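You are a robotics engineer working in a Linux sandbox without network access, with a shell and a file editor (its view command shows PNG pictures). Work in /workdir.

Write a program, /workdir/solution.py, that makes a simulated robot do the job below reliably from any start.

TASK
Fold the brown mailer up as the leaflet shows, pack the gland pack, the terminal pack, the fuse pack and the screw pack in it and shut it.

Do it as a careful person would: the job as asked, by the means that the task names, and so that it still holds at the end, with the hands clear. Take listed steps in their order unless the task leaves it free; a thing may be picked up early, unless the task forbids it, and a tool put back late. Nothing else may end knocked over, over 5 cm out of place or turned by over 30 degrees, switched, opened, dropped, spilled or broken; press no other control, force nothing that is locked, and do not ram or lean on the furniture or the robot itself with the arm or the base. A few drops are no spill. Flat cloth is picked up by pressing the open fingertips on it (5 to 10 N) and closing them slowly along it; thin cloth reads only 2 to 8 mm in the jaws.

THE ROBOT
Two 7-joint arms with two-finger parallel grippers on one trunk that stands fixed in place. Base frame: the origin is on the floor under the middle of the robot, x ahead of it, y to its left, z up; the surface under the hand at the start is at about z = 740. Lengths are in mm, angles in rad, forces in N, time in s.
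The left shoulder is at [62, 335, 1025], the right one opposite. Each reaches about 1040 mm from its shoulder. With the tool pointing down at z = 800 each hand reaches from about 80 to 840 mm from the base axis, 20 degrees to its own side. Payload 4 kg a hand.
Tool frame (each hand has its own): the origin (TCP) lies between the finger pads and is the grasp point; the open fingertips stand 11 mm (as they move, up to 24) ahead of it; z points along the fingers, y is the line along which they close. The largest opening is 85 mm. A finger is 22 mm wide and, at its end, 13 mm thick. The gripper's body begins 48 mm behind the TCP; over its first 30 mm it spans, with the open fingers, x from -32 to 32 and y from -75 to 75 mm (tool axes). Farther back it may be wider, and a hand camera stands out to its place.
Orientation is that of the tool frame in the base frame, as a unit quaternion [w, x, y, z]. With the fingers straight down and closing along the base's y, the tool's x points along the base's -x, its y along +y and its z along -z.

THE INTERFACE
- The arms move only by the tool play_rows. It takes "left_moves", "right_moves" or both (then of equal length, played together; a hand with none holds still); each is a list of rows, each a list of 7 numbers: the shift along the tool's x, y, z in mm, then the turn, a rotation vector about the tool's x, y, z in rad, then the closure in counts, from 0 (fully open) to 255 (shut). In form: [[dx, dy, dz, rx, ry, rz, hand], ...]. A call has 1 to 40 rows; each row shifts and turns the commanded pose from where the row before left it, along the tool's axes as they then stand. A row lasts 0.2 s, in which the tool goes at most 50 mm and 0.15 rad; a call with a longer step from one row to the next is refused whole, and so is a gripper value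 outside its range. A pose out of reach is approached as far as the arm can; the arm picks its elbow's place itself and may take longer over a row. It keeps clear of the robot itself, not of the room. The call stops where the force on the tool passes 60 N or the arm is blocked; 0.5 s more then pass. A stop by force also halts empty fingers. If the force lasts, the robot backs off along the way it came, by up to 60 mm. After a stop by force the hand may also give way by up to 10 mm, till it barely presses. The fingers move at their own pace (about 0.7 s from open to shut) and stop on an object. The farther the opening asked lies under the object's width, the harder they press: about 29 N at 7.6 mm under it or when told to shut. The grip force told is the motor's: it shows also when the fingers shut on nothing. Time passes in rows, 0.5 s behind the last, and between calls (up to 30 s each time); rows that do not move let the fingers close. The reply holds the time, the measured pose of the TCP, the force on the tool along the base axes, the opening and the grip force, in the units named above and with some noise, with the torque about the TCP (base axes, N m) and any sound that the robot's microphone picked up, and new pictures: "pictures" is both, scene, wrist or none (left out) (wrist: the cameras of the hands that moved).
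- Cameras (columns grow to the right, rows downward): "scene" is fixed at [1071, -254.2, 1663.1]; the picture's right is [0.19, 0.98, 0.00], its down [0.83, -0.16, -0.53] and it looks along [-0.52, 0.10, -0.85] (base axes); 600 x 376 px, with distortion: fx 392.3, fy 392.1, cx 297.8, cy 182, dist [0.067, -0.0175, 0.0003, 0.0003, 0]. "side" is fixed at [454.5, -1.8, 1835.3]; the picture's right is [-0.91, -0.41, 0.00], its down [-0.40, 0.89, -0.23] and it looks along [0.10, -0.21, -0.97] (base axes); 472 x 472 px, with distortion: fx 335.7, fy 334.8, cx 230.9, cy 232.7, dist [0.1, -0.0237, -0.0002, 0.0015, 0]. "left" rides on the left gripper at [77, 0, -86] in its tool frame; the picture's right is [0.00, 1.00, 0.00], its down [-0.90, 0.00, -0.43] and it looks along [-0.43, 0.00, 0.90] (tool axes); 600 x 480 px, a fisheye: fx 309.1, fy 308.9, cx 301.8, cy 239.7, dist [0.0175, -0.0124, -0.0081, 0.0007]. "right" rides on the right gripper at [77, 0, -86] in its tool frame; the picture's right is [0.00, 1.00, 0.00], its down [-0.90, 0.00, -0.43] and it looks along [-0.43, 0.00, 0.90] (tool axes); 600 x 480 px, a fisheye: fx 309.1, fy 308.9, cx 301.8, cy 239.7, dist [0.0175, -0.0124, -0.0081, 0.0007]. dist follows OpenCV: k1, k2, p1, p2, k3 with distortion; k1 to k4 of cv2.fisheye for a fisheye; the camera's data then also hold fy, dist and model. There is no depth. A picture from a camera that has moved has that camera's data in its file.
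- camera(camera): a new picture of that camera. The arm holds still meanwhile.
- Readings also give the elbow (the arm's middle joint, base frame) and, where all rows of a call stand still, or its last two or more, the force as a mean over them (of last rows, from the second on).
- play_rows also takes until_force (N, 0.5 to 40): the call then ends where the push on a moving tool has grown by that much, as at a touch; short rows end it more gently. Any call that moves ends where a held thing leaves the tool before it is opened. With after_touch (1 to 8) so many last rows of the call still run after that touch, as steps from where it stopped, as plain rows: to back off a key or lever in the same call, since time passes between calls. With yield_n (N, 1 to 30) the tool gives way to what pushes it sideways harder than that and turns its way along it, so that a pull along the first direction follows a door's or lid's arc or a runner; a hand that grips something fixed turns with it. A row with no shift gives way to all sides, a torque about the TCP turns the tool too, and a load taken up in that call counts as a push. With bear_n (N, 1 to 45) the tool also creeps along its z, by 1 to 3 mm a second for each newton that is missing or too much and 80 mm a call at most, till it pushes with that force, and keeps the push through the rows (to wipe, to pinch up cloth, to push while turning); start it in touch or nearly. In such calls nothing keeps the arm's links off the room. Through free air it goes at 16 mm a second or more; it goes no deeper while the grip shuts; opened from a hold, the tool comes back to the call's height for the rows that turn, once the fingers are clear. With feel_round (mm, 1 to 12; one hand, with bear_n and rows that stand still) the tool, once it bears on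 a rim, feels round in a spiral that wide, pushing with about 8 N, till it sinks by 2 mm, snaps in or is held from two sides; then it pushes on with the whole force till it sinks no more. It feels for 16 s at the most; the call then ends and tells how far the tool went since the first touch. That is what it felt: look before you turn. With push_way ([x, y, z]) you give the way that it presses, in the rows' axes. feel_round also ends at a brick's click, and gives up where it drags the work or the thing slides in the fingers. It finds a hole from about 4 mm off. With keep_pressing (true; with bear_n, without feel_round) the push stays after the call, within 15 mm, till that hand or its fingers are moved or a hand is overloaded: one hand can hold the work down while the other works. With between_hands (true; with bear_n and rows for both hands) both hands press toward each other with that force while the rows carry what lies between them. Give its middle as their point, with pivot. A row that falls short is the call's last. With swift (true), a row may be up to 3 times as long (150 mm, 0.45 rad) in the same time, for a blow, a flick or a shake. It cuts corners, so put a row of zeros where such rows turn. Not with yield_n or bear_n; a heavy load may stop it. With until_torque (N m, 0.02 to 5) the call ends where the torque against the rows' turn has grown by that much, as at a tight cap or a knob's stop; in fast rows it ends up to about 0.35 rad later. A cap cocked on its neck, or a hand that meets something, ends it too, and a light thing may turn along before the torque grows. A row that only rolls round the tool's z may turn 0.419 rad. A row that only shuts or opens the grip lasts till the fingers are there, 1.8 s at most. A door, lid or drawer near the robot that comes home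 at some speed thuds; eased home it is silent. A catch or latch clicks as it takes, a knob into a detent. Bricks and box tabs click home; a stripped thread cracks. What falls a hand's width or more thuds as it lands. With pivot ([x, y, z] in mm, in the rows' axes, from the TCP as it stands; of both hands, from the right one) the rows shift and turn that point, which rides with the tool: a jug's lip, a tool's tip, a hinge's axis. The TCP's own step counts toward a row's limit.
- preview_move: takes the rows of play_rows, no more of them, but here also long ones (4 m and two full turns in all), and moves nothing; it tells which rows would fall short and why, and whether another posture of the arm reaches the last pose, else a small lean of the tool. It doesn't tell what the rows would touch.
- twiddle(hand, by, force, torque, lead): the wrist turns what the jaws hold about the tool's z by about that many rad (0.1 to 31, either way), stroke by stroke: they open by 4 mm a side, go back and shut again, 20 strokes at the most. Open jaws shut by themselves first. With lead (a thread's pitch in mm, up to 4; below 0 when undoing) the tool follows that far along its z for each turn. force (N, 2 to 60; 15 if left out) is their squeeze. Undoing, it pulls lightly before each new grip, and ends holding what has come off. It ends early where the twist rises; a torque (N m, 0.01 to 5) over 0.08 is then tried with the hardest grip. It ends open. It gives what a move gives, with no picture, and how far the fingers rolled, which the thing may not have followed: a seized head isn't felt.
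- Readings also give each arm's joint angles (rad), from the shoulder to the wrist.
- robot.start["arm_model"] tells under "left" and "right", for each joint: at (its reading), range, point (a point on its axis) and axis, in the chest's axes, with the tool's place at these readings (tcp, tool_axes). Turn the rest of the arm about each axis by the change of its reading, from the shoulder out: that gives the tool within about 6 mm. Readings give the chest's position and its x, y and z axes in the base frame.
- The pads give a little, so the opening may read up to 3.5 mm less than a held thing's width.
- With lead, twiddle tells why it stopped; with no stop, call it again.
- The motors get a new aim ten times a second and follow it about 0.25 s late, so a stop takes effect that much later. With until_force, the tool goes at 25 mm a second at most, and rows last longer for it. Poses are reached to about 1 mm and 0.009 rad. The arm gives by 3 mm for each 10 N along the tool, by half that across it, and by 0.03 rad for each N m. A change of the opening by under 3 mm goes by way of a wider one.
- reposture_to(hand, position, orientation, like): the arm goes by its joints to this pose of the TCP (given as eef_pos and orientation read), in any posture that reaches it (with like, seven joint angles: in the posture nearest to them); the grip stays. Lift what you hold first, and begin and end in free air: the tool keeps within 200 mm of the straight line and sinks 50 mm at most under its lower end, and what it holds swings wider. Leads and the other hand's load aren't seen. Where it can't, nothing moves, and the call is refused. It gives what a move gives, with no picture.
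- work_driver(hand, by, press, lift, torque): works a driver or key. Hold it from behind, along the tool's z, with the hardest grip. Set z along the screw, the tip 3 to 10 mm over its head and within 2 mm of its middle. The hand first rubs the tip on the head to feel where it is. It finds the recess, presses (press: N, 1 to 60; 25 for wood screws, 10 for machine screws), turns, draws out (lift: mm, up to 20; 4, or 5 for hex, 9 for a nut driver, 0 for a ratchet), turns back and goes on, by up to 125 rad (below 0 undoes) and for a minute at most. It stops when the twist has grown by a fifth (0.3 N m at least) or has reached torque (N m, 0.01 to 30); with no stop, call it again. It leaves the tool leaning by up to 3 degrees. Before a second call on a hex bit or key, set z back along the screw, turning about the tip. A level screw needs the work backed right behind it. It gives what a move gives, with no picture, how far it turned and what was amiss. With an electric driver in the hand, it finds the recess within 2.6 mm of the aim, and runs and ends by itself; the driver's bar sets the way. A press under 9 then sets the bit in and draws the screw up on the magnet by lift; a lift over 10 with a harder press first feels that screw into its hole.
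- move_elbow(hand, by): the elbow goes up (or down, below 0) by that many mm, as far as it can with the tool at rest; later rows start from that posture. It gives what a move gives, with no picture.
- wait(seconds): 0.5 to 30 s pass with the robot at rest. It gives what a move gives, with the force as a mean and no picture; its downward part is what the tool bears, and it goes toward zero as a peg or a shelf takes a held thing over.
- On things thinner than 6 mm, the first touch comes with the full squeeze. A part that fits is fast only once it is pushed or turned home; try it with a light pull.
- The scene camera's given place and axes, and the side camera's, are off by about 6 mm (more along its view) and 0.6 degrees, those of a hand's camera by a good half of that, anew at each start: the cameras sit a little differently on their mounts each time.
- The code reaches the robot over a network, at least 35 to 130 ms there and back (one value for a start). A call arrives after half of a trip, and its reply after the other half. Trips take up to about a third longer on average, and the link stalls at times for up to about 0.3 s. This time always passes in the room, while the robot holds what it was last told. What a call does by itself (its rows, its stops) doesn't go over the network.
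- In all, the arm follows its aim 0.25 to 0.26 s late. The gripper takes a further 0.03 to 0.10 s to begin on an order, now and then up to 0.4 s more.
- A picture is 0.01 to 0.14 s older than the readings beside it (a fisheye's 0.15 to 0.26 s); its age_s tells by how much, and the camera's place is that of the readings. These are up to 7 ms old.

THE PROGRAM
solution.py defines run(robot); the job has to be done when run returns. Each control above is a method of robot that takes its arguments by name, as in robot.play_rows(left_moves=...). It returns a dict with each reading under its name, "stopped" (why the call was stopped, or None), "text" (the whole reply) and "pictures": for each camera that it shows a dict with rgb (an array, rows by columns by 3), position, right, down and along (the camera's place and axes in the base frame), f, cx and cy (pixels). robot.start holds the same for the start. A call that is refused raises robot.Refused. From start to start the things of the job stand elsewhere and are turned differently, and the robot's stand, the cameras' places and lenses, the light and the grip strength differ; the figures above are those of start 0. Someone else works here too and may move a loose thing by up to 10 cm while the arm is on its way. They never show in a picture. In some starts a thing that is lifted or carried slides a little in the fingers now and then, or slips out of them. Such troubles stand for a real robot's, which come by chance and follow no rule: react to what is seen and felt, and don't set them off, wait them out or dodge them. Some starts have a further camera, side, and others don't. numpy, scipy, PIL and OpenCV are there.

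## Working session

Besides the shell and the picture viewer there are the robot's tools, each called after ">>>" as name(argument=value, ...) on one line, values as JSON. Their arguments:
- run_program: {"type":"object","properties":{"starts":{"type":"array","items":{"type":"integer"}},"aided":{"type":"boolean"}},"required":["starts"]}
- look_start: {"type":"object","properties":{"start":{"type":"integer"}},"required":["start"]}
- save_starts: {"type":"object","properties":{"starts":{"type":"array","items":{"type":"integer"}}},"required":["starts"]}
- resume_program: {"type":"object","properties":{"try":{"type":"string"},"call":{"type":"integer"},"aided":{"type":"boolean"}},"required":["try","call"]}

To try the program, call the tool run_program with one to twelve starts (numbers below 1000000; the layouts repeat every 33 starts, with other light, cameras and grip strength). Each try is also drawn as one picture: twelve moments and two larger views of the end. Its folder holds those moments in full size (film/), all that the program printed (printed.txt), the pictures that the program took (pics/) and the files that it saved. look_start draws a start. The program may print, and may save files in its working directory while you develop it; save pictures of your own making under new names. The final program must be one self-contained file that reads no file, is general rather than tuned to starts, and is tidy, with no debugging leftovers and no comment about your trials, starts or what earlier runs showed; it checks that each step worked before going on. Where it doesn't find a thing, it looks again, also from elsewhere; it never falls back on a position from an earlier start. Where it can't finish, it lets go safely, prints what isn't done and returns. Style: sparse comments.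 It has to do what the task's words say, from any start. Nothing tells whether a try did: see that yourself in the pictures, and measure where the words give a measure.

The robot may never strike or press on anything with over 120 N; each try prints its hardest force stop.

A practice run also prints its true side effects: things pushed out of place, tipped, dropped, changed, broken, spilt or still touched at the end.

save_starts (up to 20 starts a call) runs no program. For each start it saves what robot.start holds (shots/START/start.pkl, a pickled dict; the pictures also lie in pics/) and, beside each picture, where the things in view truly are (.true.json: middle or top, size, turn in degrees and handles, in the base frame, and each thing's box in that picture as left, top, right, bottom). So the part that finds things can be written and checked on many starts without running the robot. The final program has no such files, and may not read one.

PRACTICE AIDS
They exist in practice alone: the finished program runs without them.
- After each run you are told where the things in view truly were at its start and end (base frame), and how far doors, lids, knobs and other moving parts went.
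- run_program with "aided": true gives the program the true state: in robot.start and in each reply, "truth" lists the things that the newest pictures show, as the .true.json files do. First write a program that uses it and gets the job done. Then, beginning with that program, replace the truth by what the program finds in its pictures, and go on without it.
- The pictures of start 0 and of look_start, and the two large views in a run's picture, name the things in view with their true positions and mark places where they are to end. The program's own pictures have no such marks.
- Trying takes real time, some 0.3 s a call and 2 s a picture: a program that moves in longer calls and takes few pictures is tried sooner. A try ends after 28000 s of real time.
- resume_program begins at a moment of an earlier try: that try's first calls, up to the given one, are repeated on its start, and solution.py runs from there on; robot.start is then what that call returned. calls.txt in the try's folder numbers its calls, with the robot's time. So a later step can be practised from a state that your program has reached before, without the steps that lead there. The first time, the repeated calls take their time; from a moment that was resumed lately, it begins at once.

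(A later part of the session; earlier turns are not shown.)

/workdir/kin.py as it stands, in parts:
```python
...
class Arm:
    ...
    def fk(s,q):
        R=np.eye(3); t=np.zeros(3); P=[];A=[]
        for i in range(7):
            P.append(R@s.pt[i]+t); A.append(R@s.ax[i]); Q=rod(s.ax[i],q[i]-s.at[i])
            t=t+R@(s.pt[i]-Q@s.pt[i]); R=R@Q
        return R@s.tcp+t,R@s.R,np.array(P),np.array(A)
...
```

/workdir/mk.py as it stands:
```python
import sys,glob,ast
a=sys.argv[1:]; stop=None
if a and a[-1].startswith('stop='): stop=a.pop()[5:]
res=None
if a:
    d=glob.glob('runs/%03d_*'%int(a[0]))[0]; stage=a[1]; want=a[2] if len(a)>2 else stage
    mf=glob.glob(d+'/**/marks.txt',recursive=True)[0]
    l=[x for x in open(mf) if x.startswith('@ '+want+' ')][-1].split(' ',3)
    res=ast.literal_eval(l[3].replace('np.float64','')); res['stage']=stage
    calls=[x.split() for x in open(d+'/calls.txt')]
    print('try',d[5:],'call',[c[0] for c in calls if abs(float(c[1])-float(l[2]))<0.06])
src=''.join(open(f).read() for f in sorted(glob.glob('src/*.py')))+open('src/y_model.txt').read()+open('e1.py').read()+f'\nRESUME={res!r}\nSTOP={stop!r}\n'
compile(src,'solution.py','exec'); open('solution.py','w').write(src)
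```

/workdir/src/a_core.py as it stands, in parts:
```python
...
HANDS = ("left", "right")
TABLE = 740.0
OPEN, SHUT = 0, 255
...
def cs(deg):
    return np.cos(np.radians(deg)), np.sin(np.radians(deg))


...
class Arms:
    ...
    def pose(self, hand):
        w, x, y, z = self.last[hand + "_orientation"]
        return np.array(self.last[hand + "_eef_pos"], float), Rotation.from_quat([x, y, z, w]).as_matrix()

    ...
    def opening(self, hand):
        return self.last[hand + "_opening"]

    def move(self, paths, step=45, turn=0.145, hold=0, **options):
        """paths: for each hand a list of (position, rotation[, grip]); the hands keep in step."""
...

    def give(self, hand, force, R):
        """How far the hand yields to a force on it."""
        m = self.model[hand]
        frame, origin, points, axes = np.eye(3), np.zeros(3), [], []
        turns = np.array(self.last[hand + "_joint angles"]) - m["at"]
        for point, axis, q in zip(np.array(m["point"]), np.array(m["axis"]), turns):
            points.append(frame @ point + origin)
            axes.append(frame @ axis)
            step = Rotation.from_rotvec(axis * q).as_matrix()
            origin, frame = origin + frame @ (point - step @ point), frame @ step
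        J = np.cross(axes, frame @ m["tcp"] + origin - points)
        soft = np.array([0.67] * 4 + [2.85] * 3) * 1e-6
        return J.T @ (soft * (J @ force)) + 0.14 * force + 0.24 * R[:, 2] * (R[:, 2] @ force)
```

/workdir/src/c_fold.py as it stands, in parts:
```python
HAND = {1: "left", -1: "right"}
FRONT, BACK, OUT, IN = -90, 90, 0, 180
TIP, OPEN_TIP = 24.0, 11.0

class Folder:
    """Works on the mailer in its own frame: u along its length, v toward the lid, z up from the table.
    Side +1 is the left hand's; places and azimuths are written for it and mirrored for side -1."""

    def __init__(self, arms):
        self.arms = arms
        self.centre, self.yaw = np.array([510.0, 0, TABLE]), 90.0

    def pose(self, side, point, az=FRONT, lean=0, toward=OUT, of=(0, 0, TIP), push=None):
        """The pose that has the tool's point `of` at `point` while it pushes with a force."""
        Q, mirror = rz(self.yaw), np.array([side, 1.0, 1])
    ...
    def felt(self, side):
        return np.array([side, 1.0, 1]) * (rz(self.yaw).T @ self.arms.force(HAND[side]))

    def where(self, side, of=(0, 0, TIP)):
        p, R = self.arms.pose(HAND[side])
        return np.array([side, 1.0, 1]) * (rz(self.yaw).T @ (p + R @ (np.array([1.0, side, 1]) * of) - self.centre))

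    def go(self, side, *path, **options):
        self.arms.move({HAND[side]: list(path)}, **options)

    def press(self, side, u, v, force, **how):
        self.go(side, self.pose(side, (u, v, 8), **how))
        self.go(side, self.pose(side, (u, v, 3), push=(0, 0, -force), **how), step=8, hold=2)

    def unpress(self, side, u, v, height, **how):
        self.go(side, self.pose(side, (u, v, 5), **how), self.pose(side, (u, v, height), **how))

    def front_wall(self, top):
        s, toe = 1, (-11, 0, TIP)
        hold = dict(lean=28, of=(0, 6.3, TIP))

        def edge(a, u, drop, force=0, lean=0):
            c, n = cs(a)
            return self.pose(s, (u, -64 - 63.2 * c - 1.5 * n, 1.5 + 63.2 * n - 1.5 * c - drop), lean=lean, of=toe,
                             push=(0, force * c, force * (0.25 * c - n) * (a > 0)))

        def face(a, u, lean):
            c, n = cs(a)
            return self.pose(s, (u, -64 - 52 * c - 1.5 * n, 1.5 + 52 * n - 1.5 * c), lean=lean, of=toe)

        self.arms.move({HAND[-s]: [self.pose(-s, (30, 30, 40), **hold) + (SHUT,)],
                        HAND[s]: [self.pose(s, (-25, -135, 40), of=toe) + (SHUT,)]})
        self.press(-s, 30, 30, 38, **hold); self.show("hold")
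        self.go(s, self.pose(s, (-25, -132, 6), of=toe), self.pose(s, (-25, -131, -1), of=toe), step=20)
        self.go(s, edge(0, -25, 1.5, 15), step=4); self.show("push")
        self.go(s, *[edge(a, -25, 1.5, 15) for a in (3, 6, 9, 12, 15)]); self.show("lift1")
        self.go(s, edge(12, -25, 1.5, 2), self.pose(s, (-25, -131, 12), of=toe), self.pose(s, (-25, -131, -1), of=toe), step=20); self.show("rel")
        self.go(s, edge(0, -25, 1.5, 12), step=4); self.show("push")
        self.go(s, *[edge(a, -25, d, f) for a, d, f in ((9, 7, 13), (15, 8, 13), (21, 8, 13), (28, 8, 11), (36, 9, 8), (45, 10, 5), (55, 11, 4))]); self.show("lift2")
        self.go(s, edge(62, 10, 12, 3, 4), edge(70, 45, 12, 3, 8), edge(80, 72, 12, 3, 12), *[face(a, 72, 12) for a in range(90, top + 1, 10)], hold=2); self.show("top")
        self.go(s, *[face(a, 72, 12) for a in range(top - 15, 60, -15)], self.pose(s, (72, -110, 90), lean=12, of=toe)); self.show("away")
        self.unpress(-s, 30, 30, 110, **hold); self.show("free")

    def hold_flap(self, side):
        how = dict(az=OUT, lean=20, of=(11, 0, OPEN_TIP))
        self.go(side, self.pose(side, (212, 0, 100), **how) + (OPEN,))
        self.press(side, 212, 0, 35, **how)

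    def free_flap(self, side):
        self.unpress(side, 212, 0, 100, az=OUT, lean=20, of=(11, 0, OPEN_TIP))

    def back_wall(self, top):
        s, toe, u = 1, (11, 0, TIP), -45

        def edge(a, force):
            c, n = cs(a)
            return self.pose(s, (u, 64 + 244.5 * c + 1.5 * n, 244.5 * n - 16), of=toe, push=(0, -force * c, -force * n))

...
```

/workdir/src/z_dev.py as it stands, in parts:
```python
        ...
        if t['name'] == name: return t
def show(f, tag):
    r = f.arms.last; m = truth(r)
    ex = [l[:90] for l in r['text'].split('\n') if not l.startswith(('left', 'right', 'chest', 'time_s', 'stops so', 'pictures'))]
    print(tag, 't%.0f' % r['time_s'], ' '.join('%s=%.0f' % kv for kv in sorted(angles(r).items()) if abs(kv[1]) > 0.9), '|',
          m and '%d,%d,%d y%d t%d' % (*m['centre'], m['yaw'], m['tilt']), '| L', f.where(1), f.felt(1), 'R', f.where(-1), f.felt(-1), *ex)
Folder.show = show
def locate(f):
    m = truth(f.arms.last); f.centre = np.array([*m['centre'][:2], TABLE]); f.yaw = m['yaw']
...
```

View /workdir/runs/020_start13/film.png

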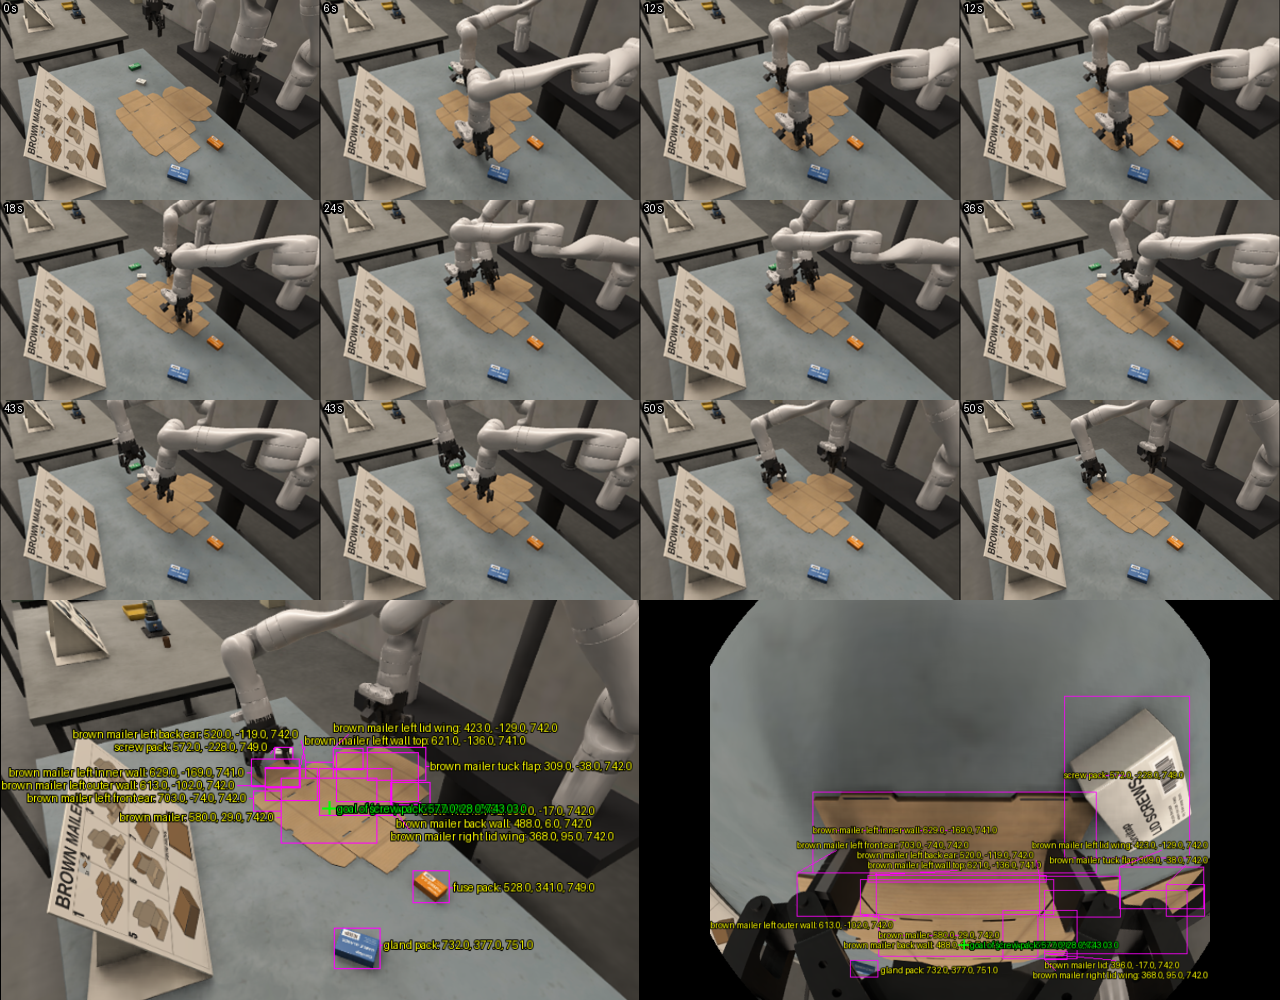

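```bash
cd /workdir; python3 -c "
from kin import *
np.set_printoptions(precision=0)
for h,q in [('left',[0.522, 0.478, 0.874, 1.468, -0.368, 1.367, -2.772]),('left',[-0.73, 0.862, -1.536, 1.421, 0.869, 1.642, -0.7]),('left',[0.03, 1.229, -1.145, 1.492, 1.169, 1.203, -1.494]),('left',[0.602, 0.67, -0.403, 1.684, 0.33, 0.85, -1.391]),('right',[-0.148, 0.553, -0.824, 1.349, 0.401, 1.407, 2.478]),('right',[0.998, 0.632, 1.215, 1.401, -0.592, 1.503, 0.185]),('right',[0.522, 1.178, 0.941, 1.281, -1.223, 1.391, -0.749])]:
    p,R,P,A=Arm(h).fk(q); print(h,q,'elbow',P[3],'wrist',P[5],'tcp',p)
"; tail -5 runs/020_start13/calls.txt
```

```text
left [0.522, 0.478, 0.874, 1.468, -0.368, 1.367, -2.772] elbow [ 235.  238. 1396.] wrist [ 524.  344. 1330.] tcp [ 524.  344. 1021.]
left [-0.73, 0.862, -1.536, 1.421, 0.869, 1.642, -0.7] elbow [ 287.  549. 1303.] wrist [ 523.  343. 1331.] tcp [ 524.  344. 1021.]
left [0.03, 1.229, -1.145, 1.492, 1.169, 1.203, -1.494] elbow [ 455.  327. 1171.] wrist [ 510.   37. 1063.] tcp [510.  38. 753.]
left [0.602, 0.67, -0.403, 1.684, 0.33, 0.85, -1.391] elbow [ 277.  188. 1356.] wrist [ 370.  -32. 1151.] tcp [371. -33. 842.]
right [-0.148, 0.553, -0.824, 1.349, 0.401, 1.407, 2.478] elbow [ 274. -369. 1385.] wrist [ 515. -173. 1337.] tcp [ 515. -173. 1028.]
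right [0.998, 0.632, 1.215, 1.401, -0.592, 1.503, 0.185] elbow [ 205. -122. 1361.] wrist [ 514. -175. 1336.] tcp [ 515. -174. 1027.]
right [0.522, 1.178, 0.941, 1.281, -1.223, 1.391, -0.749] elbow [ 403. -142. 1181.] wrist [ 655. -274. 1047.] tcp [ 630. -170.  756.]
21 39.8 s play_rows
22 42.6 s play_rows
23 43.7 s play_rows
24 45.5 s play_rows
25 49.7 s play_rows
```

```bash
cd /workdir; cat > e1.py <<'E'
def test(f):
    a=f.arms
    def st(tag): print(tag,'t%.1f'%a.last['time_s'],*[(np.array(a.last[h+'_elbow']).astype(int).tolist(),np.round(a.last[h+'_joint angles'],1).tolist()) for h in HANDS])
    def both(u,v,z,**k): a.move({HAND[s]:[f.pose(s,(u,v,z),**k)] for s in (1,-1)})
    def elb(by):
        for h in HANDS: a.last=a.robot.move_elbow(hand=h,by=by)
        st('elbow'); print([l for l in a.last['text'].split('\n') if not l.startswith(('left_','right_','chest','time'))])
    st('0'); a.move({h:[a.aim[h]] for h in HANDS},hold=10); st('hold')
    both(200,0,150); st('down'); elb(200)
    both(200,-100,80); st('fwd'); both(200,150,80); st('back'); both(200,0,150); st('mid')
    both(200,0,150,az=OUT); st('out'); both(200,0,150,az=OUT,lean=30); st('lean'); both(200,0,150); st('mid')
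    both(200,0,150,lean=60); st('lean60'); both(200,0,150); st('mid')
    both(200,0,150,az=IN); st('in'); both(200,0,150); st('mid')
    for d in (100,85,70,60,50):
        try: both(d,0,150); st('near%d'%d)
        except Trouble as e: print(e,a.last['text'][-400:]); break
    both(200,0,150)
    for d in (100,70,60,50,40):
        try: both(d,0,150,az=OUT); st('near%d'%d)
        except Trouble as e: print(e,[l for l in a.last['text'].split('\n') if not l.startswith(('left_','right_','chest','time'))]); break
STAGES=[('drag',test)]
E
python3 mk.py 18 drag
```

```text
try 018_start13 call ['1']
```

>>> resume_program(try="018_start13", call=1)

```text
start 13: the program ran to its end; ended at 55 s after 25 calls; force stops 0; side effects: none; picture: runs/021_start13/film.png
truly, at the start (base frame, mm): brown mailer middle [675.0, 100.0, 741.0], turned 97.0 degrees; gland pack middle [732.0, 377.0, 751.0], turned -51.0 degrees; brown mailer inside top [671.0, 100.0, 743.0], turned 97.0 degrees; terminal pack middle [564.0, -339.0, 750.0], turned 5.0 degrees; fuse pack middle [528.0, 341.0, 749.0], turned -80.0 degrees; screw pack middle [600.0, -181.0, 749.0], turned -57.0 degrees; brown mailer right inner wall middle [650.0, 303.0, 741.0], turned to 0.0 degrees (shut 90.0, open 0.0); brown mailer right back ear middle [566.0, 216.0, 741.0], turned to 0.0 degrees (shut 90.0, open 0.0); brown mailer left lid wing middle [501.0, -38.0, 741.0], turned to 0.0 degrees (shut 90.0, open 0.0); brown mailer right wall top middle [654.0, 269.0, 741.0], turned to 0.0 degrees (shut 90.0, open 0.0); brown mailer right lid wing middle [471.0, 191.0, 741.0], turned to 0.0 degrees (shut 90.0, open 0.0); brown mailer left back ear middle [598.0, -39.0, 741.0], turned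 to 0.0 degrees (shut 90.0, open 0.0); brown mailer right outer wall middle [658.0, 234.0, 741.0], turned to 0.0 degrees (shut 90.0, open 0.0); brown mailer left inner wall middle [701.0, -102.0, 741.0], turned to 0.0 degrees (shut 90.0, open 0.0); brown mailer left wall top middle [697.0, -68.0, 741.0], turned to 0.0 degrees (shut 90.0, open 0.0); brown mailer left outer wall middle [692.0, -34.0, 741.0], turned to 0.0 degrees (shut 90.0, open 0.0)
truly, at the end (base frame, mm): brown mailer middle [675.0, 100.0, 741.0], turned 97.0 degrees; gland pack middle [732.0, 377.0, 751.0], turned -51.0 degrees; brown mailer inside top [671.0, 100.0, 743.0], turned 97.0 degrees; terminal pack middle [564.0, -339.0, 750.0], turned 5.0 degrees; fuse pack middle [528.0, 341.0, 749.0], turned -80.0 degrees; screw pack middle [600.0, -181.0, 749.0], turned -57.0 degrees; brown mailer left lid wing middle [501.0, -38.0, 741.0], turned to 0.0 degrees (shut 90.0, open 0.0); brown mailer lid middle [487.0, 76.0, 741.0], turned to -0.0 degrees (shut 90.0, open 0.0); brown mailer back wall middle [580.0, 88.0, 741.0], turned to -0.0 degrees (shut 90.0, open 0.0); brown mailer left back ear middle [598.0, -39.0, 741.0], turned to 0.0 degrees (shut 90.0, open 0.0); brown mailer tuck flap middle [398.0, 65.0, 741.0], turned to -0.0 degrees (shut 90.0, open 0.0); brown mailer right lid wing middle [471.0, 191.0, 741.0], turned to 0.0 degrees (shut 90.0, open 0.0); brown mailer right back ear middle [566.0, 216.0, 741.0], turned to 0.0 degrees (shut 90.0, open 0.0); brown mailer left outer wall middle [692.0, -34.0, 741.0], turned to 0.0 degrees (shut 90.0, open 0.0); brown mailer left wall top middle [697.0, -68.0, 741.0], turned to 0.0 degrees (shut 90.0, open 0.0); brown mailer left inner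 wall middle [701.0, -102.0, 741.0], turned to 0.0 degrees (shut 90.0, open 0.0)
truly, parts that move: brown mailer right inner wall turns from 90 (shut) to 0 (open) degrees: 0 at the start, 0 to 0 on the way, 0 at the end; brown mailer right back ear turns from 90 (shut) to 0 (open) degrees: 0 at the start, 0 to 0 on the way, 0 at the end; brown mailer left lid wing turns from 90 (shut) to 0 (open) degrees: 0 at the start, 0 to 0 on the way, 0 at the end; brown mailer right wall top turns from 90 (shut) to 0 (open) degrees: 0 at the start, 0 to 0 on the way, 0 at the end; brown mailer right lid wing turns from 90 (shut) to 0 (open) degrees: 0 at the start, 0 to 0 on the way, 0 at the end; brown mailer left back ear turns from 90 (shut) to 0 (open) degrees: 0 at the start, 0 to 0 on the way, 0 at the end; brown mailer right outer wall turns from 90 (shut) to 0 (open) degrees: 0 at the start, 0 to 0 on the way, 0 at the end; brown mailer left inner wall turns from 90 (shut) to 0 (open) degrees: 0 at the start, 0 to 0 on the way, 0 at the end
 0.5, 0.4, 1.6, -0.2, 1.0, -0.1])
out t19.8 ([255, 268, 1390], [0.3, 0.5, 0.1, 1.6, -0.0, 1.0, -1.8]) ([234, -168, 1371], [0.8, 0.6, 0.8, 1.7, -0.5, 1.1, -1.4])
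lean t21.3 ([269, 383, 1385], [-0.2, 0.6, -0.2, 1.7, -0.5, 1.0, -1.2]) ([285, -270, 1378], [0.3, 0.6, 0.5, 1.8, -0.9, 1.2, -0.9])
mid t25.2 ([269, 321, 1388], [0.1, 0.5, -0.3, 1.6, 0.2, 1.0, -0.4]) ([245, -225, 1389], [0.5, 0.5, 0.4, 1.6, -0.2, 1.0, -0.1])
lean60 t27.4 ([285, 601, 1250], [-0.8, 1.0, -0.9, 1.7, -0.4, 0.9, 0.5]) ([342, -435, 1320], [-0.3, 0.8, 0.0, 1.7, -1.0, 1.3, 1.0])
mid t30.4 ([272, 322, 1385], [0.1, 0.5, -0.3, 1.6, 0.2, 1.0, -0.4]) ([243, -231, 1391], [0.5, 0.5, 0.4, 1.6, -0.2, 1.0, -0.1])
in t33.1 ([298, 382, 1366], [-0.2, 0.6, -0.7, 1.6, 0.5, 1.1, 0.9]) ([256, -280, 1394], [0.3, 0.5, -0.0, 1.6, 0.0, 1.0, 1.3])
mid t35.9 ([272, 321, 1389], [0.1, 0.5, -0.3, 1.6, 0.2, 1.0, -0.4]) ([243, -225, 1389], [0.5, 0.5, 0.4, 1.6, -0.2, 1.0, -0.1])
near100 t37.3 ([292, 271, 1369], [0.3, 0.6, -0.3, 1.5, 0.2, 1.1, -0.6]) ([248, -183, 1370], [0.7, 0.6, 0.4, 1.5, -0.2, 1.1, -0.3])
near85 t38.0 ([295, 262, 1364], [0.3, 0.6, -0.3, 1.5, 0.2, 1.1, -0.7]) ([245, -179, 1371], [0.7, 0.6, 0.4, 1.5, -0.2, 1.1, -0.3])
near70 t38.8 ([296, 259, 1363], [0.3, 0.6, -0.3, 1.4, 0.2, 1.1, -0.7]) ([247, -172, 1368], [0.7, 0.6, 0.4, 1.5, -0.2, 1.1, -0.3])
near60 t40.9 ([361, 332, 1320], [0.0, 0.8, -0.9, 1.4, 0.6, 1.2, -1.0]) ([252, -170, 1364], [0.7, 0.6, 0.4, 1.5, -0.2, 1.1, -0.3])
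near50 t45.7 ([360, 333, 1319], [0.0, 0.8, -0.9, 1.4, 0.6, 1.2, -1.0]) ([438, -378, 1204], [-0.1, 1.1, -1.5, 1.4, 1.1, 1.6, -1.3])
near100 t49.8 ([308, 299, 1360], [0.1, 0.7, -0.6, 1.5, 0.4, 1.1, -2.3]) ([395, -388, 1270], [-0.1, 1.0, -1.3, 1.5, 0.9, 1.4, -2.8])
near70 t50.6 ([318, 281, 1355], [0.2, 0.7, -0.5, 1.4, 0.4, 1.1, -2.4]) ([405, -364, 1265], [-0.1, 1.0, -1.3, 1.4, 0.9, 1.4, -2.8])
near60 t51.5 ([319, 275, 1353], [0.2, 0.7, -0.5, 1.4, 0.4, 1.1, -2.4]) ([403, -353, 1264], [-0.0, 1.0, -1.3, 1.4, 0.9, 1.4, -2.8])
near50 t53.8 ([402, 347, 1265], [-0.0, 1.0, -1.2, 1.4, 0.9, 1.4, -2.8]) ([407, -345, 1265], [-0.0, 1.0, -1.3, 1.4, 0.9, 1.4, -2.8])
stopped in row 1 (left hand): the arm was blocked (hand on the other arm); the commanded pose is now the measured one ["left joints allow a turn about the tool's z of: [5.934, -0.524]", "right joints allow a turn about the tool's z of: [0.524, -5.934]", 'stops so far: 1', 'stopped in row 1 (left hand): the arm was blocked (hand on the other arm); the commanded pose is now the measured one']
```

```bash
cd /workdir; head -9 runs/021_start13/printed.txt | cut -c1-260
```

```text
-- drag
0 t3.1 ([285, 550, 1302], [-0.7, 0.9, -1.5, 1.4, 0.9, 1.6, -0.7]) ([205, -122, 1363], [1.0, 0.6, 1.2, 1.4, -0.6, 1.5, 0.2])
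hold t5.9 ([287, 548, 1305], [-0.7, 0.9, -1.5, 1.4, 0.9, 1.6, -0.7]) ([205, -122, 1363], [1.0, 0.6, 1.2, 1.4, -0.6, 1.5, 0.2])
down t7.4 ([365, 476, 1272], [-0.4, 1.0, -1.4, 1.6, 1.0, 1.4, -1.1]) ([230, -104, 1334], [1.0, 0.7, 1.1, 1.7, -0.7, 1.2, 0.3])
elbow t12.5 ([272, 327, 1389], [0.0, 0.5, -0.4, 1.6, 0.2, 1.0, -0.5]) ([242, -229, 1390], [0.5, 0.5, 0.4, 1.6, -0.2, 1.0, -0.1])
['right hand out of reach, approached as far as the arm can: row 1']
fwd t13.7 ([366, 316, 1314], [0.1, 0.8, -0.3, 1.3, 0.3, 1.0, -0.4]) ([340, -213, 1316], [0.4, 0.8, 0.3, 1.3, -0.3, 1.0, -0.0])
back t15.6 ([222, 309, 1413], [0.2, 0.4, -0.3, 2.2, 0.2, 0.6, -0.6]) ([188, -238, 1414], [0.7, 0.4, 0.3, 2.2, -0.2, 0.6, -0.2])
mid t17.0 ([272, 323, 1388], [0.0, 0.5, -0.3, 1.6, 0.2, 1.0, -0.5]) ([245, -228, 1384], [0.5, 0.5, 0.4, 1.6, -0.2, 1.0, -0.1])
```

```bash
cd /workdir; ls runs/021_start13/film; python3 -c "
from PIL import Image
import glob
fs=sorted(glob.glob('runs/021_start13/film/*'))[8:12]
ims=[Image.open(f) for f in fs]; w,h=ims[0].size
o=Image.new('RGB',(2*w,2*h))
for i,m in enumerate(ims): o.paste(m,(i%2*w,i//2*h))
o.save('v/a.png')"
```

```text
00_0s.png
01_6s.png
02_13s.png
03_13s.png
04_20s.png
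05_25s.png
06_30s.png
07_36s.png
08_46s.png
09_46s.png
10_52s.png
11_55s.png
```

View /workdir/v/a.png

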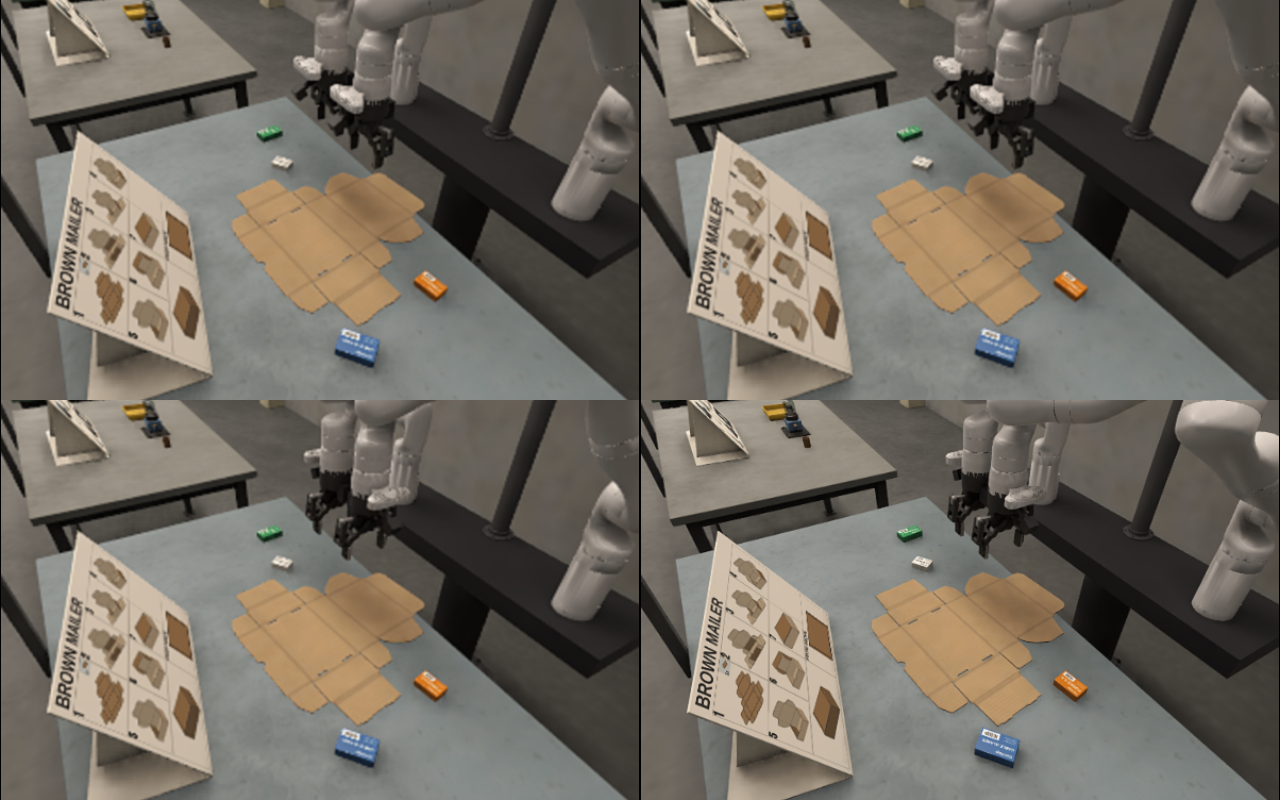

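```bash
cd /workdir
python3 - <<'E'
s=open('src/a_core.py').read()
s=s.replace('''    def give(self''','''    def raise_elbows(self):
        for h in HANDS:
            self.last = self.robot.move_elbow(hand=h, by=200)

    def give(self''')
open('src/a_core.py','w').write(s)
E
cat > e1.py <<'E'
def carry(f):
    a=f.arms; locate(f); f.centre+=[3,-3,0]; f.yaw-=1
    def both(gu,gv,z,F=0):
        return {HAND[s]: f.pose(s,(158.3+6.3+gu,-s*(65+11+gv),z),push=(-F*.91,s*F*.41,0))+(SHUT,) for s in (1,-1)}
    def run_(ws,**k): a.move({h:[w[h] for w in ws] for h in HANDS},**k)
    run_([both(12,12,60)]); a.raise_elbows(); run_([both(12,12,8)]); run_([both(12,12,-1)],step=5); f.show('down')
    run_([both(12,0,-1)],step=8)
    f.yaw+=3
    run_([both(12,0,-1)],step=8); f.show('turn')
    run_([both(0,0,-1,4)],step=4,hold=3); f.show('squeeze')
    for x,y,yaw in ((f.centre[0],55,f.yaw),(510,55,90),(510,0,90)):
        c0,y0=f.centre.copy(),f.yaw; ws=[]
        for t in np.linspace(0,1,6)[1:]:
            f.centre=c0+t*(np.array([x,y,TABLE])-c0); f.yaw=y0+t*(yaw-y0); ws.append(both(0,0,-1,4))
        run_(ws,step=25,hold=3); f.show('carry')
    run_([both(0,0,-1),both(4,4,-1),both(6,6,50)],step=20); f.show('off')
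STAGES=[('drag',carry),('front',lambda f:(locate(f),f.front_wall(150))),('back',lambda f:(locate(f),f.back_wall(150)))]
E
python3 mk.py 18 drag
```

```text
try 018_start13 call ['1']
```

>>> resume_program(try="018_start13", call=1, aided=true)

```text
start 13: the program ran to its end; ended at 68 s after 35 calls; force stops 0; side effects: kit box flap is still touched; kit box left inner is still touched; picture: runs/022_start13/film.png
truly, at the start (base frame, mm): brown mailer middle [675.0, 100.0, 741.0], turned 97.0 degrees; gland pack middle [732.0, 377.0, 751.0], turned -51.0 degrees; brown mailer inside top [671.0, 100.0, 743.0], turned 97.0 degrees; terminal pack middle [564.0, -339.0, 750.0], turned 5.0 degrees; fuse pack middle [528.0, 341.0, 749.0], turned -80.0 degrees; screw pack middle [600.0, -181.0, 749.0], turned -57.0 degrees; brown mailer right inner wall middle [650.0, 303.0, 741.0], turned to 0.0 degrees (shut 90.0, open 0.0); brown mailer right back ear middle [566.0, 216.0, 741.0], turned to 0.0 degrees (shut 90.0, open 0.0); brown mailer left lid wing middle [501.0, -38.0, 741.0], turned to 0.0 degrees (shut 90.0, open 0.0); brown mailer right wall top middle [654.0, 269.0, 741.0], turned to 0.0 degrees (shut 90.0, open 0.0); brown mailer right lid wing middle [471.0, 191.0, 741.0], turned to 0.0 degrees (shut 90.0, open 0.0); brown mailer left back ear middle [598.0, -39.0, 741.0], turned to 0.0 degrees (shut 90.0, open 0.0); brown mailer right outer wall middle [658.0, 234.0, 741.0], turned to 0.0 degrees (shut 90.0, open 0.0); brown mailer left inner wall middle [701.0, -102.0, 741.0], turned to 0.0 degrees (shut 90.0, open 0.0); brown mailer left wall top middle [697.0, -68.0, 741.0], turned to 0.0 degrees (shut 90.0, open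 0.0); brown mailer left outer wall middle [692.0, -34.0, 741.0], turned to 0.0 degrees (shut 90.0, open 0.0)
truly, at the end (base frame, mm): brown mailer middle [583.0, 30.0, 742.0], turned 102.0 degrees; gland pack middle [732.0, 377.0, 751.0], turned -51.0 degrees; brown mailer inside top [579.0, 29.0, 743.0], turned 102.0 degrees; terminal pack middle [564.0, -339.0, 750.0], turned 5.0 degrees; fuse pack middle [528.0, 341.0, 749.0], turned -80.0 degrees; screw pack middle [575.0, -232.0, 749.0], turned -6.0 degrees; brown mailer left inner wall middle [625.0, -170.0, 741.0], turned to 0.6 degrees (shut 90.0, open 0.0); brown mailer left wall top middle [618.0, -136.0, 741.0], turned to -0.5 degrees (shut 90.0, open 0.0); brown mailer tuck flap middle [445.0, 1.0, 943.0], turned to 1.5 degrees (shut 90.0, open 0.0); brown mailer left outer wall middle [611.0, -102.0, 742.0], turned to -0.0 degrees (shut 90.0, open 0.0); brown mailer left back ear middle [534.0, -112.0, 769.0], turned to -1.2 degrees (shut 90.0, open 0.0); brown mailer left front ear middle [700.0, -77.0, 752.0], turned to 0.0 degrees (shut 90.0, open 0.0); brown mailer lid middle [474.0, 7.0, 858.0], turned to 4.6 degrees (shut 90.0, open 0.0); brown mailer left lid wing middle [498.0, -106.0, 859.0], turned to 0.0 degrees (shut 90.0, open 0.0); brown mailer right lid wing middle [450.0, 120.0, 859.0], turned to 0.1 degrees (shut 90.0, open 0.0); brown mailer back wall middle [508.0, 14.0, 770.0], turned to 65.5 degrees (shut 90.0, open 0.0)
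truly, parts that move: brown mailer right inner wall turns from 90 (shut) to 0 (open) degrees: 0 at the start, 0 to 0 on the way, -0 at the end; brown mailer right back ear turns from 90 (shut) to 0 (open) degrees: 0 at the start, 0 to 0.1 on the way, 0.1 at the end; brown mailer left lid wing turns from 90 (shut) to 0 (open) degrees: 0 at the start, -0.3 to 0 on the way, 0 at the end; brown mailer right wall top turns from 90 (shut) to 0 (open) degrees: 0 at the start, 0 to 0.7 on the way, 0.7 at the end; brown mailer right lid wing turns from 90 (shut) to 0 (open) degrees: 0 at the start, 0 to 0.1 on the way, 0.1 at the end; brown mailer left back ear turns from 90 (shut) to 0 (open) degrees: 0 at the start, -2.4 to 0.3 on the way, -1.2 at the end; brown mailer right outer wall turns from 90 (shut) to 0 (open) degrees: 0 at the start, 0 to 0.1 on the way, 0 at the end; brown mailer left inner wall turns from 90 (shut) to 0 (open) degrees: 0 at the start, 0 to 0.6 on the way, 0.6 at the end
6. ] R [167.  75.   2.] [6.8 3.5 7.6]
carry t18  | 674,75,742 y99 t0 | L [165.9 -76.7   2.6] [ 3.2 -0.7  7.9] R [160.3  74.8  -0.1] [-2.2 -0.8  4.2]
carry t21  | 583,68,742 y101 t0 | L [161.3 -76.3   2.8] [-0.  -2.   6.7] R [161.4  74.8   2.6] [ 0.3 -2.1  6.1]
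carry t23  | 582,27,742 y101 t0 | L [164.2 -75.1   2.3] [2.2 0.9 7.7] R [158.9  74.7   2.1] [-3.6 -0.7  8.1]
off t25  | 584,29,742 y101 t0 | L [171.5 -81.2  49.3] [ 0.2 -0.1 -0.5] R [171.4  81.   49.1] [-0.5  0.   0. ]
-- front
hold t30  | 585,29,741 y101 t0 | L [ -20.4 -143.2   39.5] [-0.1 -0.2 -0.2] R [38.4 28.8  3.7] [ 6.3  5.8 41.1]
push t32  | 584,29,741 y101 t0 | L [ -20.3 -138.6    0.2] [ -1.  -16.8  -0.3] R [38.3 29.   3.7] [ 6.6  7.  41.9]
lift1 t34 F=14 | 584,29,741 y102 t0 | L [ -19.4 -135.9   15.2] [ -0.4 -17.   -1. ] R [38.1 29.3  3.8] [ 5.   6.5 42.2]
rel t36  | 584,29,741 y102 t0 | L [ -20.7 -140.    -0.2] [ 0.4 -0.4  0.1] R [38.1 29.3  3.8] [ 5.4  6.3 42.2]
push t37  | 584,30,741 y102 t0 | L [ -20.9 -138.     0.3] [ -1.7 -14.2   0.3] R [38.1 29.3  3.8] [ 6.6  6.8 42.2]
lift2 t39 F=49 | 583,30,741 y102 t0 | L [ -20.4 -116.3   48. ] [ -1.6 -11.2   6.7] R [37.8 29.7  3.7] [ 5.7  6.  42.4]
top t42 F=20 | 583,30,741 y102 t0 | L [ 76.1 -28.1  28.9] [ 0.  -0.1 -0.2] R [37.7 29.6  3.7] [ 5.4  6.4 41.9]
away t44 F=20 | 583,30,741 y102 t0 | L [  74.8 -118.5   90.1] [-0.9 -0.7 -0.3] R [37.7 29.6  3.7] [ 4.8  6.1 40.8]
free t46 F=20 | 583,30,741 y102 t0 | L [  74.6 -119.1   90. ] [-0.1  0.3  0.2] R [ 34.4  29.6 107.9] [-0.6 -0.2 -0.8]
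-- back
hold t52 F=20 | 583,30,742 y102 t0 | L [  71.4 -120.7   90.5] [-0.2  0.1  0.1] R [197.    1.7  -6.7] [-0.4  6.2 32.4]
down t56 F=20 | 583,30,742 y102 t0 | L [-39.6 327.2 -17.4] [-0.3 -0.3  0.4] R [196.9   1.6  -6.7] [-1.   6.6 32.6]
push t57 F=20 | 583,30,742 y102 t0 | L [-38.9 319.8 -16.9] [-0.8  0.8  0.7] R [196.9   1.6  -6.7] [-0.2  5.4 31.8]
15 t59 B=8 L=8 T=2 | 583,30,742 y102 t0 | L [-38.7 311.4  44.7] [ 0.3  2.  -0.2] R [196.9   1.6  -6.7] [-1.3  5.5 33.1]
45 t61 B=32 L=14 T=4 | 583,30,742 y102 t0 | L [-38.2 251.7 154.9] [-1.2  2.   1. ] R [196.9   1.5  -6.7] [-0.3  6.  30.6]
90 t63 B=81 L=11 T=3 | 583,30,742 y102 t0 | L [-40.4  78.7 216.7] [0.1 0.9 0. ] R [196.9   1.5  -6.7] [ 0.2  6.6 31.8]
top t66 F=20 L=18 T=3 lBE=-2 | 583,30,742 y102 t0 | L [ -41.  -107.9  110.9] [-0.3  0.3  1.2] R [196.9   1.4  -6.7] [-0.4  5.7 32.1]
away t68 B=66 L=5 T=2 lBE=-1 | 583,30,742 y102 t0 | L [-40.2 162.9 214. ] [-0.2 -0.3  0.4] R [196.9   1.4  -6.7] [-0.4  4.7 31.6]
```

```bash
cd /workdir; head -5 runs/022_start13/printed.txt | cut -c1-200; python3 - <<'E'
import cam,numpy as np,glob
from PIL import Image
print(sorted(glob.glob('runs/003_start0/pics/*right.png')))
E
```

```text
-- drag
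down t12  | 675,100,741 y97 t0 | L [177.3 -86.6  -0.1] [-0.9 -0.6  1.2] R [176.9  87.9  -0.1] [ 1.7 -0.5  2.3]
turn t14  | 675,101,741 y99 t0 | L [177.7 -75.2  -0.2] [-0.6 -1.1  2.7] R [176.1  76.5  -0.3] [-0.9  0.5  2.6]
squeeze t16  | 675,101,742 y99 t0 | L [165.1 -75.8   2.4] [ 2.9 -0.6  6. ] R [167.  75.   2.] [6.8 3.5 7.6]
carry t18  | 674,75,742 y99 t0 | L [165.9 -76.7   2.6] [ 3.2 -0.7  7.9] R [160.3  74.8  -0.1] [-2.2 -0.8  4.2]
['runs/003_start0/pics/000_right.png', 'runs/003_start0/pics/002_right.png', 'runs/003_start0/pics/003_right.png', 'runs/003_start0/pics/005_right.png', 'runs/003_start0/pics/006_right.png', 'runs/003_start0/pics/008_right.png', 'runs/003_start0/pics/009_right.png', 'runs/003_start0/pics/010_right.png']
```

```bash
cd /workdir
python3 - <<'E'
s=open('src/c_fold.py').read()
i=s.index("    def front_wall"); 
s=s[:i]+'''    def front_wall(self, top):
        s, toe, u = 1, (-11, 0, TIP), 28
        hold = dict(lean=28, of=(0, 6.3, TIP))

        def edge(a, u, drop, force=0, lean=0):
            c, n = cs(a)
            return self.pose(s, (u, -64 - 63.2 * c - 1.5 * n, 1.5 + 63.2 * n - 1.5 * c - drop), lean=lean, of=toe,
                             push=(0, force * c, force * (0.25 * c - n) * (a > 0)))

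        def face(a, u, lean):
            c, n = cs(a)
            return self.pose(s, (u, -64 - 52 * c - 1.5 * n, 1.5 + 52 * n - 1.5 * c), lean=lean, of=toe)

        self.arms.move({HAND[-s]: [self.pose(-s, (25, 32, 40), **hold) + (SHUT,)],
                        HAND[s]: [self.pose(s, (u, -135, 40), of=toe) + (SHUT,)]})
        self.press(-s, 25, 32, 35, **hold)
        self.go(s, self.pose(s, (u, -132, 6), of=toe), self.pose(s, (u, -131, -1), of=toe), step=20)
        self.go(s, edge(0, u, 1.5, 14), step=4); self.show("push")
        self.go(s, *[edge(a, u, 1.5, 14) for a in (3, 6, 9, 12, 15)]); self.show("lift1")
        self.go(s, edge(12, u, 1.5, 2), self.pose(s, (u, -131, 12), of=toe), self.pose(s, (u, -131, -1), of=toe), step=20)
        self.go(s, edge(0, u, 1.5, 12), step=4)
        self.go(s, *[edge(a, u, d, f) for a, d, f in ((9, 6, 12), (15, 6, 12), (21, 6, 12), (28, 6, 10), (36, 7, 7), (45, 7, 4), (55, 8, 3))]); self.show("lift2")
        self.go(s, edge(62, 40, 9, 3), edge(70, 55, 10, 3), edge(80, 70, 11, 3), face(90, 75, 0), *[face(a, 75, min(12, (a - 90) / 3)) for a in range(100, top + 1, 10)], hold=2); self.show("top")
        self.go(s, *[face(a, 75, 12) for a in range(top - 15, 60, -15)], self.pose(s, (75, -110, 90), lean=12, of=toe)); self.show("away")
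        self.unpress(-s, 25, 32, 110, **hold)

    def hold_flap(self, side):
        how = dict(az=OUT, lean=20, of=(11, 0, OPEN_TIP))
        self.go(side, self.pose(side, (215, 0, 100), **how) + (OPEN,))
        self.press(side, 215, 0, 32, **how)

    def free_flap(self, side):
        self.unpress(side, 215, 0, 100, az=OUT, lean=20, of=(11, 0, OPEN_TIP))

    def back_wall(self, top):
        s, toe, u = 1, (11, 0, TIP), -40

        def edge(a, force):
            c, n = cs(a)
            return self.pose(s, (u, 64 + 243 * c + 1.5 * n, 243 * n - 18), of=toe, push=(0, -force * c, -force * n))

        def face(a):
            c, n = cs(a)
            r = np.interp(a, (120, 145), (215, 110))
            return self.pose(s, (u, 64 + r * c + 1.5 * n, 1.5 + r * n - 1.5 * c), of=toe)

        self.hold_flap(-s)
        self.go(s, self.pose(s, (60, 0, 110), of=toe), self.pose(s, (u, 314, 60), of=toe))
        self.go(s, self.pose(s, (u, 314, -18), of=toe), step=25)
        self.go(s, edge(0, 6), step=4); self.show("push")
        self.go(s, *[edge(a, 6) for a in range(3, 16, 3)]); self.show("15")
        self.go(s, *[edge(a, 6 if a < 35 else 3) for a in range(20, 46, 5)])
        self.go(s, *[edge(a, 0) for a in range(50, 81, 6)], face(90))
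        self.go(s, *[face(a) for a in range(96, top + 1, 6)], face(top), hold=2); self.show("top")
        self.go(s, *[face(a) for a in range(top - 8, 89, -8)], edge(80, 0), edge(70, 0), self.pose(s, (210, 170, 215))); self.show("away")

    def ears(self, s, top):
        def at(a, end):
            c, n = cs(a)
            az = -min(90, 1.3 * max(a, 0)) if end > 0 else FRONT
            lean = np.interp(a, (0, 70), (35, 15)) if end > 0 else 0
            ca, na = cs(az + end * a)
            off = 1.5 + 12.5 * abs(ca) + 11 * abs(na)
            return self.pose(s, (100 + 40 * c + off * n, end * (66 - 40 * n + off * c), 36), az=az, lean=lean, toward=az)

        self.go(s, self.pose(s, (210, 130, 130), az=OUT, lean=35) + (SHUT,), self.pose(s, (165, 110, 45), az=OUT, lean=35))
        self.go(s, *[at(a, 1) for a in range(-20, top + 1, 10)], hold=1); self.show("back ear")
        self.go(s, *[at(a, 1) for a in range(top - 20, 79, -20)], self.pose(s, (135, 10, 85)), self.pose(s, (150, -105, 85)))
        self.go(s, *[at(a, -1) for a in range(-20, top + 1, 10)], hold=1); self.show("front ear")
        self.go(s, *[at(a, -1) for a in range(top - 20, 79, -20)], self.pose(s, (140, -20, 100))); self.show("ears")

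    def hold_front(self, s):
        how = dict(az=OUT, lean=20, of=(0, 0, 0))
        self.go(s, self.pose(s, (70, -66, 105), **how) + (counts(45),))
        self.go(s, self.pose(s, (55, -65, 56), **how), step=25)
        self.go(s, self.pose(s, (55, -64, 56), **how) + (SHUT,), hold=4)
        self.go(s, self.pose(s, (55, -64, 56), push=(0, 0, -10), **how), step=3); self.show("pinch")

    def free_front(self, s):
        how = dict(az=OUT, lean=20, of=(0, 0, 0))
        self.go(s, self.pose(s, (55, -64, 56), **how))
        self.go(s, self.pose(s, (55, -64, 56), **how) + (counts(35),), hold=2)
        self.go(s, self.pose(s, (70, -64, 110), **how))

    def lift_side(self, s):
        how = dict(az=OUT, of=(-11, 0, TIP))

        def edge(a, drop, force):
            c, n = cs(a)
            return self.pose(s, (103.2 + 130.5 * c + 1.5 * n, 0, 130.5 * n - drop), push=(-force * c, 0, -force * n), **how)

        self.go(s, self.pose(s, (240, 0, 50), **how) + (SHUT,))
        self.go(s, self.pose(s, (240, 0, 6), **how)); self.go(s, self.pose(s, (239, 0, -1), **how), step=5)
        self.go(s, edge(0, 1.5, 6), step=4); self.show("push")
        self.go(s, *[edge(a, 1.5, 6) for a in (2, 4, 6, 9, 12, 15, 18)]); self.show("lift1")
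        self.go(s, self.pose(s, (239, 0, 30), **how), self.pose(s, (239, 0, -1), **how), step=20); self.show("rel")
        self.go(s, edge(0, 1.5, 6), step=4)
        self.go(s, *[edge(a, 7, 6 if a < 35 else 2) for a in (5, 8, 12, 16, 20, 25, 30, 36, 42, 48, 54, 60, 66)]); self.show("lift2")
        self.go(s, edge(50, 10, -3), edge(35, 5, -10), self.pose(s, (260, 0, 75), **how)); self.show("rel")

    def roll_side(self, s):
        def at(u, z, width=40):
            return self.pose(s, (u, 0, z), of=(0, width / 2, tip(width))) + (counts(width),)

        def edge(a):
            c, n = cs(a)
            return at(103.2 + 130 * c + 11, 130 * n - 14)

        def over(b):
            c, n = cs(b)
            r = np.interp(b, (20, 90), (48, 32))
            return at(103.2 - 7 * cs(b / 2)[1] - r * n + 7 * max(c, 0), 64.6 + 7 * cs(b / 2)[0] + r * c + 1.5 * n)

        self.go(s, at(255, 75), at(250, 25))
        self.go(s, *[edge(a) for a in range(18, 85, 6)]); self.show("up")
        self.go(s, *[over(b) for b in range(0, 46, 15)]); self.show("45")
        self.go(s, *[over(b) for b in range(60, 91, 15)]); self.show("90")
        self.go(s, at(67, 55), step=10); self.show("down")
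        self.go(s, at(67, 38), step=10); self.show("down")
        for w in (30, 20, 14):
            self.go(s, at(106 - w, 37, w), hold=1); self.show("w%d %.1f" % (w, self.arms.opening(HAND[s])))
        self.go(s, at(94.7, 37, 10)[:2] + (SHUT,), hold=3); self.show("shut %.1f" % self.arms.opening(HAND[s]))
        self.go(s, at(94.7, 31, 10)[:2] + (SHUT,), step=2, hold=2); self.show("seat %.1f" % self.arms.opening(HAND[s]))
        self.go(s, at(94.7, 35, 10)[:2] + (counts(30),), hold=3)
        self.go(s, at(85, 100, 30)); self.show("off")
'''
s=s.replace('''

class Folder:''','''

def counts(width):
    return round(255 * (1 - width / 85))


def tip(width):
    return TIP - (TIP - OPEN_TIP) * (width / 85) ** 2.3


class Folder:''')
open('src/c_fold.py','w').write(s)
s=open('src/z_dev.py').read()
s=s.replace("'chest', 'time_s'","'chest', 'time_s', 'stopped'").replace("'| L', f.where(1), f.felt(1), 'R', f.where(-1), f.felt(-1)","'| L', I(f.where(1)), I(f.felt(1)), 'R', I(f.where(-1)), I(f.felt(-1))").replace("def show(","I=lambda a: '('+' '.join('%.0f'%x if abs(x)>=10 and 0 else '%.1f'%x for x in a)+')'\ndef show(")
open('src/z_dev.py','w').write(s)
E
cat > e1.py <<'E'
def carry(f):
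    a=f.arms; locate(f); f.centre+=[3,-3,0]; f.yaw-=1
    def both(gu,gv,z,F=0):
        return {HAND[s]: f.pose(s,(158.3+11+gu,-s*(65+8+gv),z),az=OUT,push=(-F*.91,s*F*.41,0))+(SHUT,) for s in (1,-1)}
    def run_(ws,**k): a.move({h:[w[h] for w in ws] for h in HANDS},**k)
    run_([both(12,12,60)]); a.raise_elbows(); run_([both(12,12,8)]); run_([both(12,12,-2)],step=5); f.show('down')
    run_([both(12,0,-2)],step=8)
    f.yaw+=3
    run_([both(12,0,-2)],step=8); f.show('turn')
    run_([both(0,0,-2,4)],step=4,hold=3); f.show('squeeze')
    for x,y,yaw in ((f.centre[0],55,f.yaw),(510,55,90),(510,0,90)):
        c0,y0=f.centre.copy(),f.yaw; ws=[]
        for t in np.linspace(0,1,6)[1:]:
            f.centre=c0+t*(np.array([x,y,TABLE])-c0); f.yaw=y0+t*(yaw-y0); ws.append(both(0,0,-2,4))
        run_(ws,step=25,hold=3); f.show('carry')
    run_([both(0,0,-1),both(4,4,-1),both(6,6,50)],step=20); f.show('off')
def ears2(f):
    f.free_flap(-1); locate(f); f.hold_flap(1); f.go(-1,f.pose(-1,(215,100,130),az=OUT,lean=30)); f.ears(-1,150); f.free_flap(1)
STAGES=[('drag',carry),('front',lambda f:(locate(f),f.front_wall(150))),('back',lambda f:(locate(f),f.back_wall(156))),('ears1',lambda f:f.ears(1,150)),('ears2',ears2),
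 ('lift1',lambda f:(locate(f),f.hold_front(-1),f.lift_side(1))),('roll1',lambda f:f.roll_side(1))]
E
python3 mk.py 18 drag stop=lift1
```

```text
try 018_start13 call ['1']
```

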